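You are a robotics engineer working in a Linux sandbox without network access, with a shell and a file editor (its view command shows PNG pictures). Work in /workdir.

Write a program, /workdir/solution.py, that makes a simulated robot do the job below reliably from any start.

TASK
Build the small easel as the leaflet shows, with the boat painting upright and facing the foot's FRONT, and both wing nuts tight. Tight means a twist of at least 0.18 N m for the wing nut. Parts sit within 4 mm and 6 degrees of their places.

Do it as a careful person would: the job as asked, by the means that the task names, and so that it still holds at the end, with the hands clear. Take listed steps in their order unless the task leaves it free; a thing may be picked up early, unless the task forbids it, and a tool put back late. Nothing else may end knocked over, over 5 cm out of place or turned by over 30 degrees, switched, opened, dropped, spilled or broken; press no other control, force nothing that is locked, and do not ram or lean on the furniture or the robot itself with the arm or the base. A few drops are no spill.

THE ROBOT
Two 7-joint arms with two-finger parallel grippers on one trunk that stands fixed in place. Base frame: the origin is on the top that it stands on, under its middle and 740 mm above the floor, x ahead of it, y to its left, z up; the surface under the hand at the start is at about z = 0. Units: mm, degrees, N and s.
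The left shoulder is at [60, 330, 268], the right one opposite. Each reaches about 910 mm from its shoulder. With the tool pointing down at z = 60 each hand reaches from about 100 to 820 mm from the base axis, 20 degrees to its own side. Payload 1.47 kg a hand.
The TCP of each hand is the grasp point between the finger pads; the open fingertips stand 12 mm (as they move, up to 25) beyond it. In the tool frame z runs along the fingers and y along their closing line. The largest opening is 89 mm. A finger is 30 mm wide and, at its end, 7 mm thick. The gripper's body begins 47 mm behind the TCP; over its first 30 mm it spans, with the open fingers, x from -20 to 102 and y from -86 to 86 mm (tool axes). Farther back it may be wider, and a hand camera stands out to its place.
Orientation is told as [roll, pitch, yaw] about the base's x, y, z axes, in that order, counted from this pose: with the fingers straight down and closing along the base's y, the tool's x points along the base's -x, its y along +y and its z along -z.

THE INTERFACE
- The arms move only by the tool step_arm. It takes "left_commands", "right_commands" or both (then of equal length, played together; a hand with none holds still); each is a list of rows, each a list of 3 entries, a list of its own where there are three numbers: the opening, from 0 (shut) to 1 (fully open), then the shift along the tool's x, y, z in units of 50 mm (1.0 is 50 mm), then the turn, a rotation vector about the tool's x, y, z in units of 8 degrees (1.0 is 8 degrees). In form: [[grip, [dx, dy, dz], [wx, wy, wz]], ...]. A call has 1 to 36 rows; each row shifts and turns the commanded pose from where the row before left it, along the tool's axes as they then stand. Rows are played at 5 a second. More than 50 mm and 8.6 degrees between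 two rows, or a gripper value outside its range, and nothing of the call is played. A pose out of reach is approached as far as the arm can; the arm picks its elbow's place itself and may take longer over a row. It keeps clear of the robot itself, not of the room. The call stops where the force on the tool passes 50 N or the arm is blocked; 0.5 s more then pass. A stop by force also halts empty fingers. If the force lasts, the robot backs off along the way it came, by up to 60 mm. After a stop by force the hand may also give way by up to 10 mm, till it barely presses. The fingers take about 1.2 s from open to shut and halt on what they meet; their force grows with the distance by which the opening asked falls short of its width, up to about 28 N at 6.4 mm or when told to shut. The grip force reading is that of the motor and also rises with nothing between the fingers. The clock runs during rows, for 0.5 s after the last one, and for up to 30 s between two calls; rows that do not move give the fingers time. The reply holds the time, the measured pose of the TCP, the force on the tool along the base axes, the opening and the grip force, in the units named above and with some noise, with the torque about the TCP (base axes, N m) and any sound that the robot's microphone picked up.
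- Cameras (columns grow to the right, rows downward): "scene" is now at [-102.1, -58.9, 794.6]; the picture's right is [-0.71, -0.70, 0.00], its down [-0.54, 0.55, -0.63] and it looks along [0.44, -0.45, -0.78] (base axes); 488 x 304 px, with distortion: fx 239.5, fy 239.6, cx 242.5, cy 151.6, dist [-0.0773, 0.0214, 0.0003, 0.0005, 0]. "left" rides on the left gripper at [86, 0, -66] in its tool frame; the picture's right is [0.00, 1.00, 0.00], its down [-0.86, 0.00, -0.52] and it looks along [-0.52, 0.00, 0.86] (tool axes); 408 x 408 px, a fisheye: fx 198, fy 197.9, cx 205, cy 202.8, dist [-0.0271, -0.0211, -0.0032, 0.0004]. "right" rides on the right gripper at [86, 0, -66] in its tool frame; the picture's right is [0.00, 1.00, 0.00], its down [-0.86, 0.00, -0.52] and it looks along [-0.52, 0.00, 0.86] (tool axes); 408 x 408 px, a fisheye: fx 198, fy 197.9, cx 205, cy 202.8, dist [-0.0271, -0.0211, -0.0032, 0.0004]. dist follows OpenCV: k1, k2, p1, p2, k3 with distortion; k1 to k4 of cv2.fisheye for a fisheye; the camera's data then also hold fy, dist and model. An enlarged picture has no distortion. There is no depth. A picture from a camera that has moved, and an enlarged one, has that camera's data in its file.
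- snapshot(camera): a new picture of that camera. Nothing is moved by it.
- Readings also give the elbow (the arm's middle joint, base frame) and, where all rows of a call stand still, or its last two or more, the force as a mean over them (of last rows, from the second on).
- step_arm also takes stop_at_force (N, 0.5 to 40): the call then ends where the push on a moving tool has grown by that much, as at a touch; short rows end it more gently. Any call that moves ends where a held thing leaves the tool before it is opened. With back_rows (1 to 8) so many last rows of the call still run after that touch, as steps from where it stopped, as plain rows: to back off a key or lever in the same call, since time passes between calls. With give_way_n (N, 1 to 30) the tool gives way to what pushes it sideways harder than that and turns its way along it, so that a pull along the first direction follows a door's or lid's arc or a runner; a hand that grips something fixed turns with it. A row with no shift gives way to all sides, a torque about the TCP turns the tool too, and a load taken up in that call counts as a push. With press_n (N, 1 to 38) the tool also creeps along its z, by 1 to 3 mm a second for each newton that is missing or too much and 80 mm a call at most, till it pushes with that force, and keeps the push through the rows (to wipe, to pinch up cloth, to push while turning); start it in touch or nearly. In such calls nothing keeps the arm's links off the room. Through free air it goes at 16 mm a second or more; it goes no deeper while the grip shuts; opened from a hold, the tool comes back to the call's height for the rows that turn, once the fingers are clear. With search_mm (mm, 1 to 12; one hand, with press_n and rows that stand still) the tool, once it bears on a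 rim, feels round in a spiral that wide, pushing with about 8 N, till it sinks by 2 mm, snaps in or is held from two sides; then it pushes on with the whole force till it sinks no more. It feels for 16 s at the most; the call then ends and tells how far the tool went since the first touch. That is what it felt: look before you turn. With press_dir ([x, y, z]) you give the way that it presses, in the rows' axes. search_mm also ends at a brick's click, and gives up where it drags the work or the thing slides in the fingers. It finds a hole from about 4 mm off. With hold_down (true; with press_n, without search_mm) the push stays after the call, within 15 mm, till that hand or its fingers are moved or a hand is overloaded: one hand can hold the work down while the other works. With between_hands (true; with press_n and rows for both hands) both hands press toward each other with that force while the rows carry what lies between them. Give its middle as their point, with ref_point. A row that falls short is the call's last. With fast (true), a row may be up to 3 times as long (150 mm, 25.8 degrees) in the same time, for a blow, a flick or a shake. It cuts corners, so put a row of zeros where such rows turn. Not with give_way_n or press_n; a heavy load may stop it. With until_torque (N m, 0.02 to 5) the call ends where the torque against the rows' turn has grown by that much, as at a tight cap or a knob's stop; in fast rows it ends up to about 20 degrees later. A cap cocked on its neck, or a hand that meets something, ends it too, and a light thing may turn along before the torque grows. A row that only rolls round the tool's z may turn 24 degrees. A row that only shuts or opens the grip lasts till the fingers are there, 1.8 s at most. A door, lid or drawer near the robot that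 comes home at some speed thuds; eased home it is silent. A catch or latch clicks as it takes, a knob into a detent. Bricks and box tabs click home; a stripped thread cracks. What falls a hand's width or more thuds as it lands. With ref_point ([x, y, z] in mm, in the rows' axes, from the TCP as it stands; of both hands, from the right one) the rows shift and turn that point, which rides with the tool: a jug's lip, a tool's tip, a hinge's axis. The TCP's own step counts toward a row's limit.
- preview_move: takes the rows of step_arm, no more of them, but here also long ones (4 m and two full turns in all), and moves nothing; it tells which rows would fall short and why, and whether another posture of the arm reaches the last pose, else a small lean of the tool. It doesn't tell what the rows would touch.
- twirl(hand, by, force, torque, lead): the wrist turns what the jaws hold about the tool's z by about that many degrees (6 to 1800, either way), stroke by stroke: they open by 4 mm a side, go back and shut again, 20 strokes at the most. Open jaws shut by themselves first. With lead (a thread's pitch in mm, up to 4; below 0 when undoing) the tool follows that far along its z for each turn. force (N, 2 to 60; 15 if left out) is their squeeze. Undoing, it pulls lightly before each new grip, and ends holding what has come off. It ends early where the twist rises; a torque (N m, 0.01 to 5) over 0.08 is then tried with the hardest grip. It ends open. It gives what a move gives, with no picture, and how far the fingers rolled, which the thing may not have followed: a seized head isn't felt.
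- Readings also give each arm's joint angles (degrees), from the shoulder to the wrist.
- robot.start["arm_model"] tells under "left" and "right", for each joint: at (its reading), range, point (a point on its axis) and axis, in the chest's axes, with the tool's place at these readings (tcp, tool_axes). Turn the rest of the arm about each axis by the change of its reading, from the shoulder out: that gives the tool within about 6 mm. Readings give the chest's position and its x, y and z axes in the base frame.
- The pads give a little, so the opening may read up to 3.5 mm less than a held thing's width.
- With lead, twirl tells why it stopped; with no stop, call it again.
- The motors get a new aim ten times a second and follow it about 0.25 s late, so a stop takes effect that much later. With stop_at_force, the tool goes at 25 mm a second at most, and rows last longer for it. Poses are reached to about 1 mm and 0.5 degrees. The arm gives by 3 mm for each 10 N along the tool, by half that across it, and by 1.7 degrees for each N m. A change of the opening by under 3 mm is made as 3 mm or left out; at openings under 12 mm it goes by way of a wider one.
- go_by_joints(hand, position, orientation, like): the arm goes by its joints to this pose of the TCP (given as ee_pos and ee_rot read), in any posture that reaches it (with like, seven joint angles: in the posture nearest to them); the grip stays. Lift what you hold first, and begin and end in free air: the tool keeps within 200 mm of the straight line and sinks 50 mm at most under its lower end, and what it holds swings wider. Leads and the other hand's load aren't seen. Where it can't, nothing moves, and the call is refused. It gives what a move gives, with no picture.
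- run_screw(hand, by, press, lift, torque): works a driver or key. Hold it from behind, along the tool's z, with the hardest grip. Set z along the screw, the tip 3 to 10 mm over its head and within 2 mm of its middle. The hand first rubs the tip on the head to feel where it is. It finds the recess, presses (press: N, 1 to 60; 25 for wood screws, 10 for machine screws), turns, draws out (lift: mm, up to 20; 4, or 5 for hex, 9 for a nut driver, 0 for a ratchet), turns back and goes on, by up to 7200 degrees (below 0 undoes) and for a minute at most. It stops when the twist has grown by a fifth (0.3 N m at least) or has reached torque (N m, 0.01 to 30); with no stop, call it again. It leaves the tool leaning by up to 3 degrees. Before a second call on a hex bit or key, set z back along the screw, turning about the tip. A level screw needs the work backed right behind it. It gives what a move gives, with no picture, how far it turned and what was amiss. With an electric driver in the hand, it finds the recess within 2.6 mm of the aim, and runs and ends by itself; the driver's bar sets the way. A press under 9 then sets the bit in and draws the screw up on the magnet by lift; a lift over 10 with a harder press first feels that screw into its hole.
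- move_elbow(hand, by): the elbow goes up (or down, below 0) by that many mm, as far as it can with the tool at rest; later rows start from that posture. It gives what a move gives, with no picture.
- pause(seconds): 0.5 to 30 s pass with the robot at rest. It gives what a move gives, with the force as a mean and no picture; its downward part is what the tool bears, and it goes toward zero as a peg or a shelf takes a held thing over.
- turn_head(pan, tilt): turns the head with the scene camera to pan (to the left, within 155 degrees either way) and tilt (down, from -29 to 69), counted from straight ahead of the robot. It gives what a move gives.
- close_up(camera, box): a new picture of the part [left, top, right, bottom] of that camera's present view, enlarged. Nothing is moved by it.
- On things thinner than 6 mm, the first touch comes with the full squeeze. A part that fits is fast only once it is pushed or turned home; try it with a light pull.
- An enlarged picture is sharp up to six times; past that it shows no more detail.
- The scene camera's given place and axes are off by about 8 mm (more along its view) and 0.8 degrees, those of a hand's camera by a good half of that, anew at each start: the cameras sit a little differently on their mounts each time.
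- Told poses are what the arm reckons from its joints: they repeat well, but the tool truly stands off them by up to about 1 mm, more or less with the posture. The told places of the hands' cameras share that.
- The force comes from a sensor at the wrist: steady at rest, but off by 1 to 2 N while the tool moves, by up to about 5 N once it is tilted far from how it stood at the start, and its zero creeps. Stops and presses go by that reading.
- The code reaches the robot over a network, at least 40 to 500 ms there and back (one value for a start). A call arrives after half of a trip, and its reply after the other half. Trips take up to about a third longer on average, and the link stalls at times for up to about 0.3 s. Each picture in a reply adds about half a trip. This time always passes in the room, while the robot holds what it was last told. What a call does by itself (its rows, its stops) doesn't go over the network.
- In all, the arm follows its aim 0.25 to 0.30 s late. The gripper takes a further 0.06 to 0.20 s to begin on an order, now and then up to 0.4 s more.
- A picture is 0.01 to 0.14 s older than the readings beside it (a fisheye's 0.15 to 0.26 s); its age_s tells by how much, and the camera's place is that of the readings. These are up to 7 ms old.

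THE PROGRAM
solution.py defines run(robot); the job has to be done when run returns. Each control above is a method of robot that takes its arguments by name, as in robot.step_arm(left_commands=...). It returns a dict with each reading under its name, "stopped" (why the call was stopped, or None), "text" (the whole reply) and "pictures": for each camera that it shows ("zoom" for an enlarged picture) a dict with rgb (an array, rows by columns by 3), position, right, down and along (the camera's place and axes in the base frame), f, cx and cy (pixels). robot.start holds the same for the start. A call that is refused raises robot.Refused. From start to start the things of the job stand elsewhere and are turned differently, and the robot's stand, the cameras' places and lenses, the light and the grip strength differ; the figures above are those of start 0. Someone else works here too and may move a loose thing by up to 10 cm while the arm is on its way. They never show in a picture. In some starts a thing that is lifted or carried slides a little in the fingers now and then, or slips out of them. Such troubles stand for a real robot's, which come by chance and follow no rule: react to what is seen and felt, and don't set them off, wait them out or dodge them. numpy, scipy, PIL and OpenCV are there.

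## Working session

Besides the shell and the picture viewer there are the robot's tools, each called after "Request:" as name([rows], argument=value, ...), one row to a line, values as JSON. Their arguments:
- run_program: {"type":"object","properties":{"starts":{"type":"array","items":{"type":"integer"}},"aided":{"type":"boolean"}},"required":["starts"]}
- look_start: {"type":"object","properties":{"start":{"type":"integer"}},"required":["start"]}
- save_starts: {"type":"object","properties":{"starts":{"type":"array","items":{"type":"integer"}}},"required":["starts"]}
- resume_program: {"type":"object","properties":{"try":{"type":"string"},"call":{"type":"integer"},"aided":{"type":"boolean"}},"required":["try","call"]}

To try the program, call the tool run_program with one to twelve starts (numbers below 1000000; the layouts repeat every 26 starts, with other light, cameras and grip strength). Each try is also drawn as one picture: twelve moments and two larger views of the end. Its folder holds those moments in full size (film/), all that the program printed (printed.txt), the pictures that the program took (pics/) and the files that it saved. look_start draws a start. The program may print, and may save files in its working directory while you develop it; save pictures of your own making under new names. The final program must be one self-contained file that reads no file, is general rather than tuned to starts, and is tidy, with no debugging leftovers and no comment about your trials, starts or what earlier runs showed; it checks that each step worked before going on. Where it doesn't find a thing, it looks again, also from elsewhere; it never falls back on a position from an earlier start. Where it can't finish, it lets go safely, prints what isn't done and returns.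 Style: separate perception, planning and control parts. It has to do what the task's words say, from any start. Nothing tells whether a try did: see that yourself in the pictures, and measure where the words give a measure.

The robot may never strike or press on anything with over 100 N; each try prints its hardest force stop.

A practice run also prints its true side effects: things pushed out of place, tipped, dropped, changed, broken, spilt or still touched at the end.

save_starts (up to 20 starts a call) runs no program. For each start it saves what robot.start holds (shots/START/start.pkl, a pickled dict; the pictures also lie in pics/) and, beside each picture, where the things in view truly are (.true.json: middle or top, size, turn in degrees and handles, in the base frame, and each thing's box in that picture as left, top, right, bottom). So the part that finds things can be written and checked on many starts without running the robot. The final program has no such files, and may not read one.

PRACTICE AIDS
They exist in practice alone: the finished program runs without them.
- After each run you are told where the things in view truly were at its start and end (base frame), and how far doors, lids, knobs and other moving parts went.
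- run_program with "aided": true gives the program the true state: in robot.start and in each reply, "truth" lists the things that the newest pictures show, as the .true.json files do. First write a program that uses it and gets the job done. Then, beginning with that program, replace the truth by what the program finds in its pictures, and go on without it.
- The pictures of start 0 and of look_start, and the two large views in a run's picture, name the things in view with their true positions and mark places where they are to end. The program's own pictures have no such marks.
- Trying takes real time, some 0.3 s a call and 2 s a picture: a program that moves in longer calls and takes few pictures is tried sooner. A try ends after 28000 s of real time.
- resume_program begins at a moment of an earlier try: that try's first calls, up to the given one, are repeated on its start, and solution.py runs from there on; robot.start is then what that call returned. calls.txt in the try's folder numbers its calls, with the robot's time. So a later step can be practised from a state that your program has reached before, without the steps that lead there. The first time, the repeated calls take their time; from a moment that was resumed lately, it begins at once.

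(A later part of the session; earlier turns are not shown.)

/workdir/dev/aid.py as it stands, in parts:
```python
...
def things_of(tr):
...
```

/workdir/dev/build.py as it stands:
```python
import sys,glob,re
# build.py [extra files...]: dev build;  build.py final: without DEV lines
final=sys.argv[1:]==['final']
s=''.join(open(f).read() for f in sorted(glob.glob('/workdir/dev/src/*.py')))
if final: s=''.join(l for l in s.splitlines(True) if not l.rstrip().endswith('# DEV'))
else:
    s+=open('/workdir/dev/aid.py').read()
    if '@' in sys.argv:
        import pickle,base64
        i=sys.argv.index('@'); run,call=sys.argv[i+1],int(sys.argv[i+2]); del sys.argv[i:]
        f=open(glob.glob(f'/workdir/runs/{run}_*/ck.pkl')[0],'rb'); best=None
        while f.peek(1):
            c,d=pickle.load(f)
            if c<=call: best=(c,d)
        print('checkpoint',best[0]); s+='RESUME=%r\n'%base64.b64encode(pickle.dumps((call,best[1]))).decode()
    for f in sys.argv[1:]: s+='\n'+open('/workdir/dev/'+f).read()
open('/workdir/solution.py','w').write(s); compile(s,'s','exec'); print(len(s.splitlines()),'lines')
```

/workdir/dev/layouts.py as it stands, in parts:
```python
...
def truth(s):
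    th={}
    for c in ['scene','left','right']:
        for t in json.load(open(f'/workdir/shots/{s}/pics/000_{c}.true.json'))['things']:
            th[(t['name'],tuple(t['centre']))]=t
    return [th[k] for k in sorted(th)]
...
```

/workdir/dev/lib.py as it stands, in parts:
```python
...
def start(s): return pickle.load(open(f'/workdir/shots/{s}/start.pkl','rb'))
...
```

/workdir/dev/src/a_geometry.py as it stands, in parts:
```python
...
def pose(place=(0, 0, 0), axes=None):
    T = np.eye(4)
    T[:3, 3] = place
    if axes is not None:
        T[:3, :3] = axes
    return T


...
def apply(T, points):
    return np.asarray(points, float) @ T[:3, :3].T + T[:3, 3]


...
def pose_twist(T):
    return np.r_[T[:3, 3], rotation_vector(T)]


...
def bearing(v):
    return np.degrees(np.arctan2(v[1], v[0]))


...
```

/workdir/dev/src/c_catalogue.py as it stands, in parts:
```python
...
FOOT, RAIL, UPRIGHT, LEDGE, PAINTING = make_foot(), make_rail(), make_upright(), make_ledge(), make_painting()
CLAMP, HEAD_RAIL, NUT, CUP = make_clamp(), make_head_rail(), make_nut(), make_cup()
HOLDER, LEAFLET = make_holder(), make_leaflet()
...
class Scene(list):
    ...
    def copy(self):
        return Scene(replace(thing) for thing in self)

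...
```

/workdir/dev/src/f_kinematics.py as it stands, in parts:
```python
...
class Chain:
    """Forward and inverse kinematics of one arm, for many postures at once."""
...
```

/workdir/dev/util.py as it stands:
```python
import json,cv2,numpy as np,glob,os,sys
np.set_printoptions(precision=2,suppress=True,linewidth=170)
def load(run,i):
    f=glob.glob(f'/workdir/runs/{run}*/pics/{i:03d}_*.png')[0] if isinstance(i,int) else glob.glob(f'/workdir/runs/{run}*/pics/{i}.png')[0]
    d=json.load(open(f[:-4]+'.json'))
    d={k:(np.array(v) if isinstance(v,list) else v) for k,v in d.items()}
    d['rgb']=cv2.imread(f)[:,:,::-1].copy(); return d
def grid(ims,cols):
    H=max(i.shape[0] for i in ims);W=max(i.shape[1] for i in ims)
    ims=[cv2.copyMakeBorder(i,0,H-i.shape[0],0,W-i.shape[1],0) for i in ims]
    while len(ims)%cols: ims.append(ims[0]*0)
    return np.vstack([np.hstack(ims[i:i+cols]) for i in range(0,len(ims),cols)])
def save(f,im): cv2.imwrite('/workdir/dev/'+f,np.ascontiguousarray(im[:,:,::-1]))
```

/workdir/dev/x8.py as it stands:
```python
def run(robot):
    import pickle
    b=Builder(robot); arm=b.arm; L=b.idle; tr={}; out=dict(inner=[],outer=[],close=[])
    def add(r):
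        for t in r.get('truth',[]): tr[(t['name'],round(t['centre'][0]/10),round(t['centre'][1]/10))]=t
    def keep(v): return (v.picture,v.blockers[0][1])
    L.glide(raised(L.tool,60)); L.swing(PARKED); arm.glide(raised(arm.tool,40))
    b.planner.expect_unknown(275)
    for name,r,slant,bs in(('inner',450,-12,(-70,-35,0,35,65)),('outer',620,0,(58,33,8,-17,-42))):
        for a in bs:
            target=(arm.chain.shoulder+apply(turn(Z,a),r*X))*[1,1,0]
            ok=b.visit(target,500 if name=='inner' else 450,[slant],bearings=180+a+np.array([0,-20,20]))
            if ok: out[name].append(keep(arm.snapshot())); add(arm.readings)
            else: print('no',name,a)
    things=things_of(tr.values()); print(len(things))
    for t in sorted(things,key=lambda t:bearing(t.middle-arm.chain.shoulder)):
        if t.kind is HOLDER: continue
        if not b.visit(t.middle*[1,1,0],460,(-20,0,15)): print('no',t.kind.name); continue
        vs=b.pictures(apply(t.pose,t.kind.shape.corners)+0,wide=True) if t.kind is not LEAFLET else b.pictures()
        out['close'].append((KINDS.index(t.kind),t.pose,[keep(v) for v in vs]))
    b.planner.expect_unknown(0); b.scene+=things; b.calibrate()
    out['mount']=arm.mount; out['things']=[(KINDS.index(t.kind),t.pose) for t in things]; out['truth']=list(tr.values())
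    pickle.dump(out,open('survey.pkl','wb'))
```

```bash
cd /workdir/dev; cat > t.py <<'E'
from lib import *
import glob
d=pickle.load(open('/workdir/runs/041_start8/survey.pkl','rb'))
ims=[p['rgb'] for p,T in d['inner']+d['outer']]
save('m.png',cv2.resize(grid(ims,5),None,fx=.75,fy=.75,interpolation=cv2.INTER_AREA))
for p,T in d['inner']+d['outer']: print(np.array(p['position']).round(),np.array(p['along']).round(2))
print(pose_twist(d['mount']))
E
python t.py; cat ../runs/041_start8/calls.txt | awk 'NR%12==0' | cut -c1-100; ls ../runs/041_start8 ../shots | head -50
```

```text
[ 214. -650.  490.] [-0.   -0.21 -0.98]
[ 370. -504.  490.] [ 0.12 -0.17 -0.98]
[ 413. -295.  490.] [ 0.2  -0.07 -0.98]
[330. -99. 490.] [ 0.2   0.06 -0.98]
[207. -15. 489.] [ 0.09  0.18 -0.98]
[390. 197. 450.] [-0. -0. -1.]
[580.  10. 450.] [-0. -0. -1.]
[ 675. -244.  451.] [-0.  0. -1.]
[ 654. -511.  450.] [-0.  0. -1.]
[ 522. -746.  450.] [-0.  0. -1.]
[-0.11  5.6  -0.17  0.28  0.18  0.03]
12 17.2 s snapshot
24 30.9 s go_by_joints
36 45.9 s pause
48 60.1 s pause
60 69.4 s pause
72 79.2 s pause
84 89.0 s pause
96 99.2 s go_by_joints
108 116.0 s pause
120 131.8 s close_up
../runs/041_start8:
calls.txt
film
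film.png
pics
printed.txt
solution.py
survey.pkl

../shots:
0
1
10
11
12
13
14
15
16
17
18
19
2
20
21
22
23
24
25
3
4
5
6
7
8
9
```

View /workdir/dev/m.png

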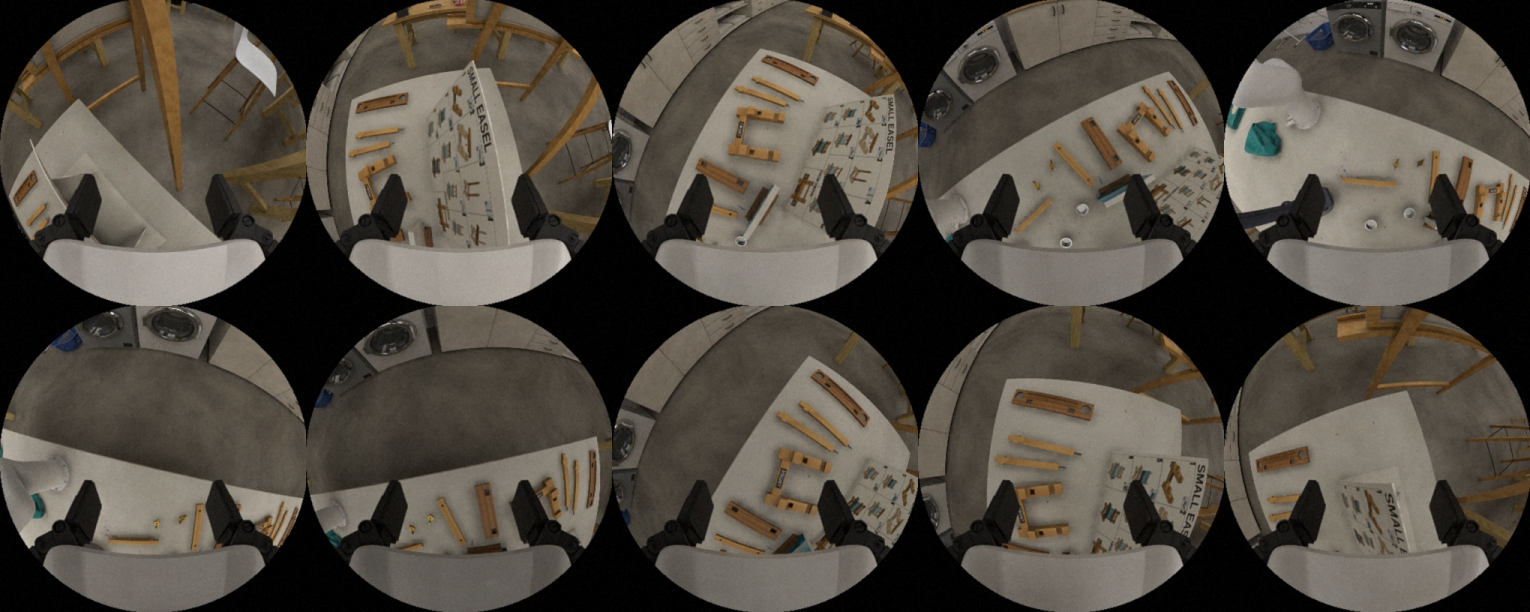

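```bash
cd /workdir/dev; cat > t.py <<'E'
from util import *
ims=[]
for s in range(26):
    im=cv2.imread(f'/workdir/shots/{s}/pics/000_scene.png')[:,:,::-1].copy(); cv2.putText(im,str(s),(5,25),0,.9,(255,0,0),2); ims.append(im)
save('m.png',cv2.resize(grid(ims,5),None,fx=.72,fy=.72,interpolation=cv2.INTER_AREA))
E
python t.py; tail -8 tplan.out
```

```text
12  [rake30:3.4] [canv:0/0.3] back:0/0.3 upri:0/2.4 upri:2/4.9 ledg:0/1.5 pain:1/1.4 canv:0/0.5 head:0/0.1 [wing:0/4.5] wing:0/0.1 [wing:2/3.7] wing:0/0.6 dipp:1/1.3 dipp:1/1.4 59s
13  [rake30:2.3] back:0/0.8 upri:0/0.3 upri:1/1.5 ledg:0/1.0 pain:1/2.2 canv:0/0.2 head:0/0.2 wing:0/0.5 wing:0/0.7 dipp:1/1.4 dipp:1/1.4 35s
14  [ledg:1/1.6] back:0/0.1 upri:0/0.3 upri:0/1.3 ledg:0/2.9 pain:1/2.0 canv:0/0.4 head:0/0.1 wing:0/0.9 wing:0/1.1 dipp:1/1.6 dipp:1/3.6 34s
15  [rake60:4.7] back:0/0.1 upri:0/0.9 upri:1/1.8 ledg:0/2.3 pain:1/1.9 canv:0/0.1 head:0/0.2 wing:0/0.4 [wing:1/3.2] wing:0/0.8 dipp:1/1.3 dipp:1/1.4 40s
16  back:0/0.2 upri:0/1.5 upri:0/3.8 [rake120:7.0] ledg:0/0.9 pain:1/1.7 canv:2/3.3 head:0/2.0 [wing:0/3.4] wing:0/0.2 [wing:1/4.1] wing:0/0.8 dipp:1/1.3 dipp:1/1.4 78s
17  [head:0/0.2] back:0/0.1 upri:0/0.4 upri:0/0.4 ledg:0/1.4 pain:1/1.5 canv:0/2.8 head:0/1.1 wing:0/0.4 [wing:0/1.6] wing:0/0.6 dipp:1/1.3 dipp:1/1.9 50s
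18  back:0/0.1 upri:0/0.5 upri:1/1.5 [rake90:4.7] ledg:0/0.9 pain:1/1.5 canv:0/0.2 head:0/0.2 wing:0/0.2 wing:0/0.8 dipp:1/1.3 dipp:1/1.8 54s
19  [canv:0/0.6] back:0/0.2 upri:0/1.0 upri:0/2.0 ledg:0/1.3 pain:1/1.4 canv:0/0.8 head:0/0.2 wing:0/0.4 wing:0/1.0 dipp:1/1.3 dipp:1/1.5 29s
```

View /workdir/dev/m.png

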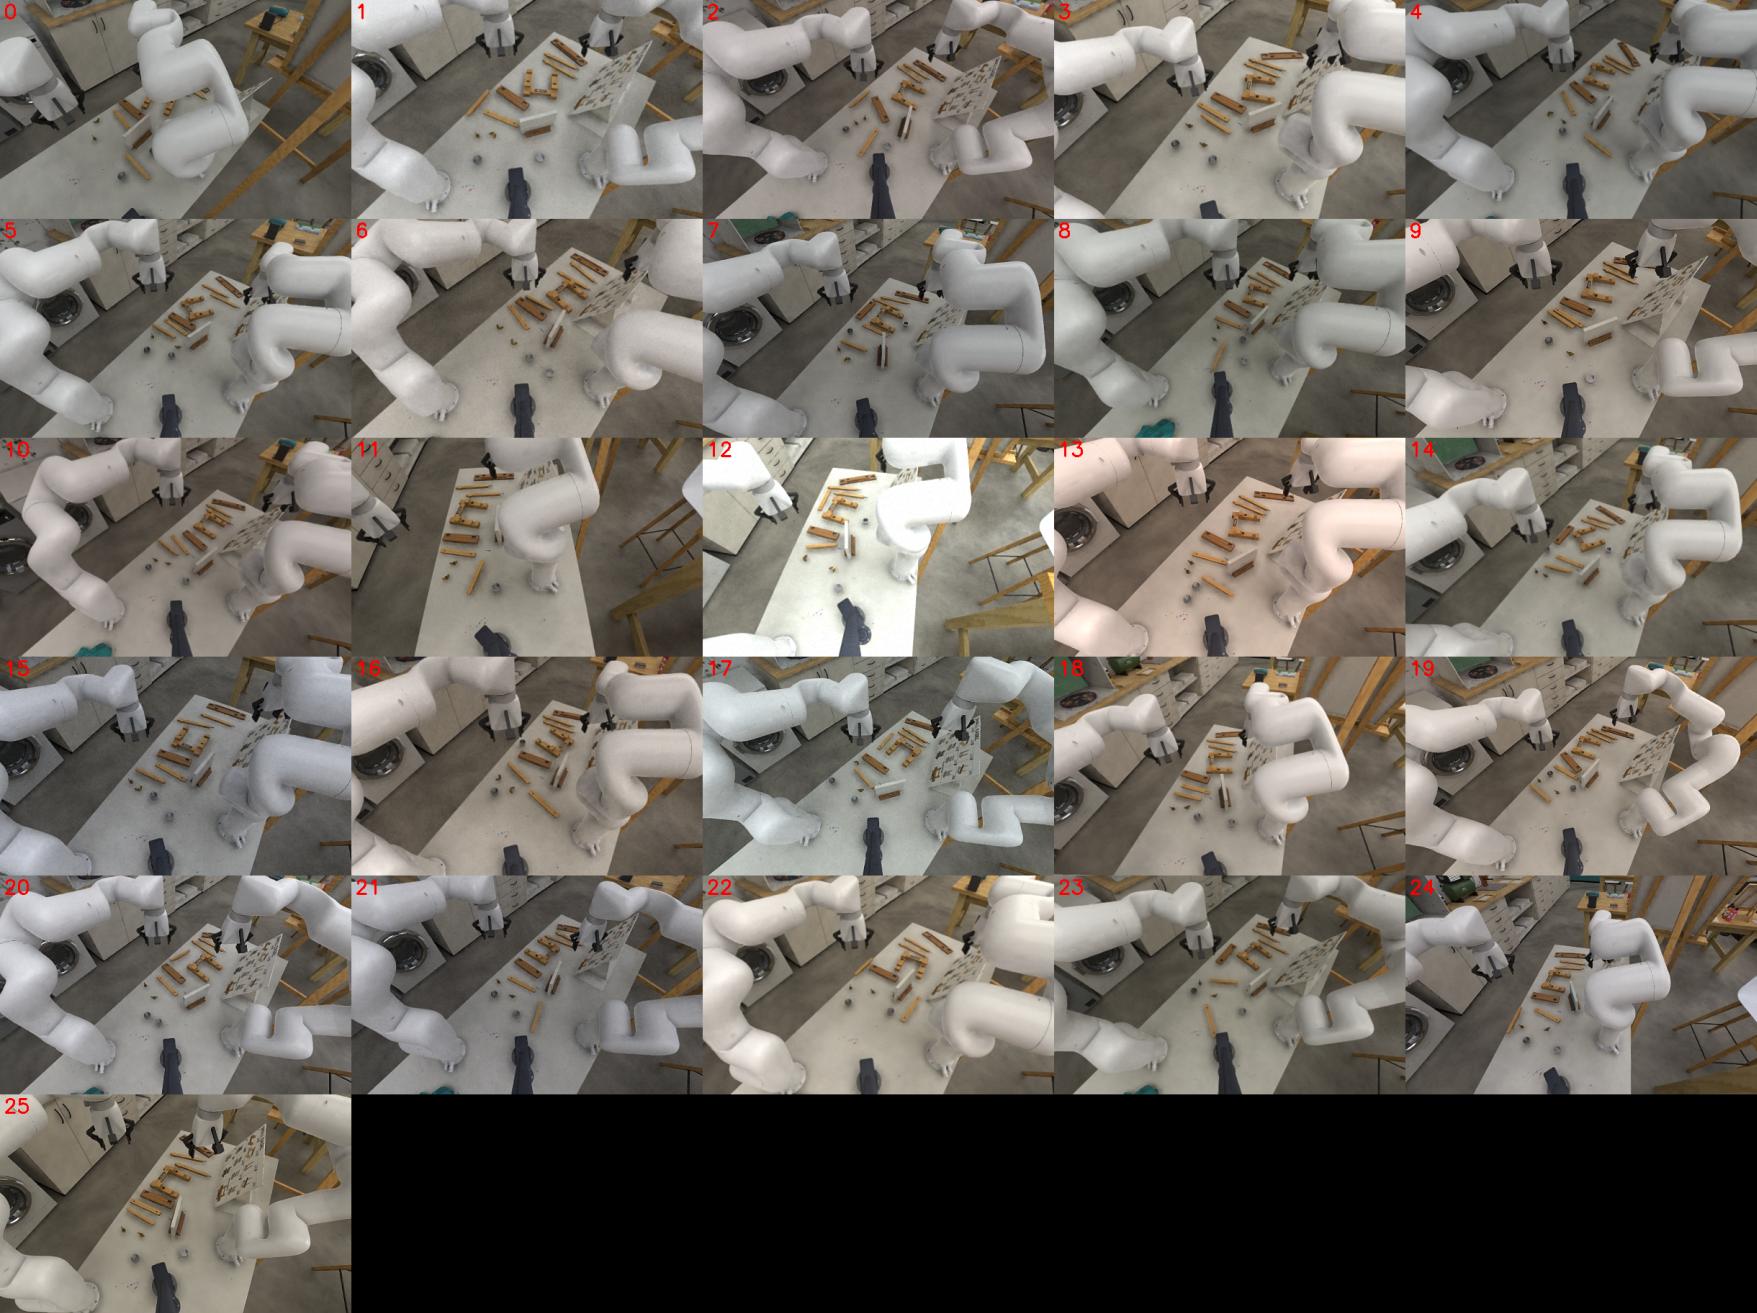

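```bash
cd /workdir/dev; cat > t.py <<'E'
from lib import *
import collections
R=collections.defaultdict(list)
im=np.full((620,760,3),255,np.uint8); k=.55
P=lambda p:np.c_[(330-p[:,1])*k,(950-p[:,0])*k].astype(np.int32)
cols={FOOT:(255,0,0),UPRIGHT:(0,160,0),LEDGE:(0,0,255),LEAFLET:(170,170,170),NUT:(200,160,0),CUP:(0,0,0),PAINTING:(0,200,200),HOLDER:(0,200,200)}
for s in range(26):
    sc=things_of(truth(s)); sh=Chain(start(s),'right').shoulder
    for t in sc:
        v=t.middle-sh; R[t.kind.name].append((bearing(v),np.linalg.norm(v[:2]),bearing(t.pose[:3,0])))
        cv2.polylines(im,[cv2.convexHull(P(apply(t.pose,t.kind.shape.corners)))],True,cols.get(t.kind,(255,0,255)),1,cv2.LINE_AA)
for n,v in R.items():
    v=np.array(v); print(n,len(v),v.min(0).round(),v.max(0).round())
for r in(300,500,700): cv2.circle(im,tuple(P(np.array([[60,-330]]))[0].tolist()),int(r*k),(120,120,120))
save('m.png',im); print(sh)
E
python t.py
```

```text
canvas clamp 26 [   0.  432. -177.] [ 45. 637. 138.]
holder 26 [ -9. 244.  95.] [ 54. 377. 163.]
dipper cup 52 [ -27.  135. -174.] [ 81. 613. 154.]
foot 26 [ -23.  414. -172.] [ 18. 586. 159.]
ledge 26 [ -51.  577. -169.] [ -5. 818.  78.]
upright 52 [-50. 482.  92.] [  8. 755. 148.]
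head rail 26 [  10.  232. -162.] [ 75. 688. 176.]
leaflet 26 [-87. 306.  84.] [-23. 507. 156.]
back rail 26 [  19.  226. -179.] [ 69. 647. 150.]
painting 26 [ -9. 244.  95.] [ 54. 377. 163.]
wing nut 52 [  20.  343. -178.] [ 67. 581. 178.]
[  59.73 -330.11  268.1 ]
```

View /workdir/dev/m.png

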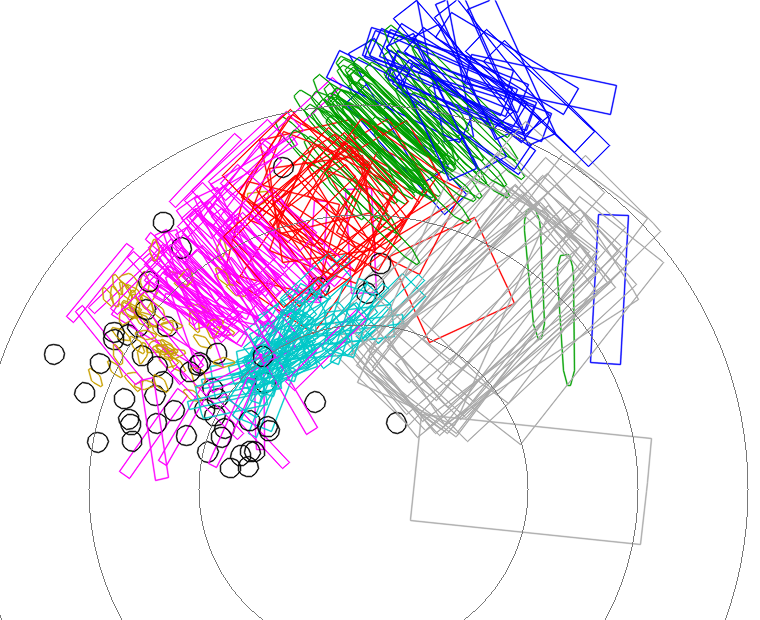

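```bash
cd /workdir/dev; sed -i 's/(-70,-35,0,35,65)/(-30,0,35,65)/' x8.py; python build.py x8.py; tail -6 tplan.out
```

```text
1933 lines
20  [upri:0/0.3] back:0/0.2 upri:0/2.1 upri:1/2.3 [rake90:5.6] ledg:0/0.9 pain:1/1.8 canv:0/0.2 head:0/0.2 wing:0/0.4 wing:0/0.6 dipp:1/1.3 dipp:1/1.4 80s
21  [rake30:2.7] [ledg:2/2.3] [canv:2/3.2] back:0/1.6 upri:1/1.9 upri:1/3.1 ledg:0/1.2 pain:1/1.7 canv:1/2.3 head:0/0.2 wing:0/0.5 wing:0/0.7 dipp:1/1.3 dipp:1/1.4 51s
22  [ledg:4/3.9] back:0/1.2 upri:1/1.7 upri:1/3.1 ledg:0/1.0 pain:1/1.2 canv:0/0.5 head:0/1.7 wing:0/0.4 wing:0/0.8 dipp:1/1.3 dipp:1/1.3 34s
23  [rake30:3.7] [ledg:2/1.7] back:0/0.3 upri:0/2.1 upri:1/3.1 ledg:0/1.1 pain:1/2.0 canv:0/0.1 head:0/0.2 wing:0/0.3 wing:0/0.4 dipp:1/1.3 dipp:1/1.4 50s
24  [ledg:2/7.2] [canv:0/0.2] back:0/0.2 upri:0/1.5 upri:1/2.8 ledg:0/1.3 pain:1/1.3 canv:0/0.5 head:0/0.2 wing:0/0.6 wing:0/1.0 dipp:1/1.3 dipp:1/1.4 51s
25  [canv:1/7.0] back:0/0.2 upri:1/2.6 upri:0/3.2 ledg:0/2.7 pain:1/2.0 canv:0/1.7 head:0/2.2 wing:0/0.7 wing:0/1.0 dipp:1/1.3 dipp:1/1.6 33s
```

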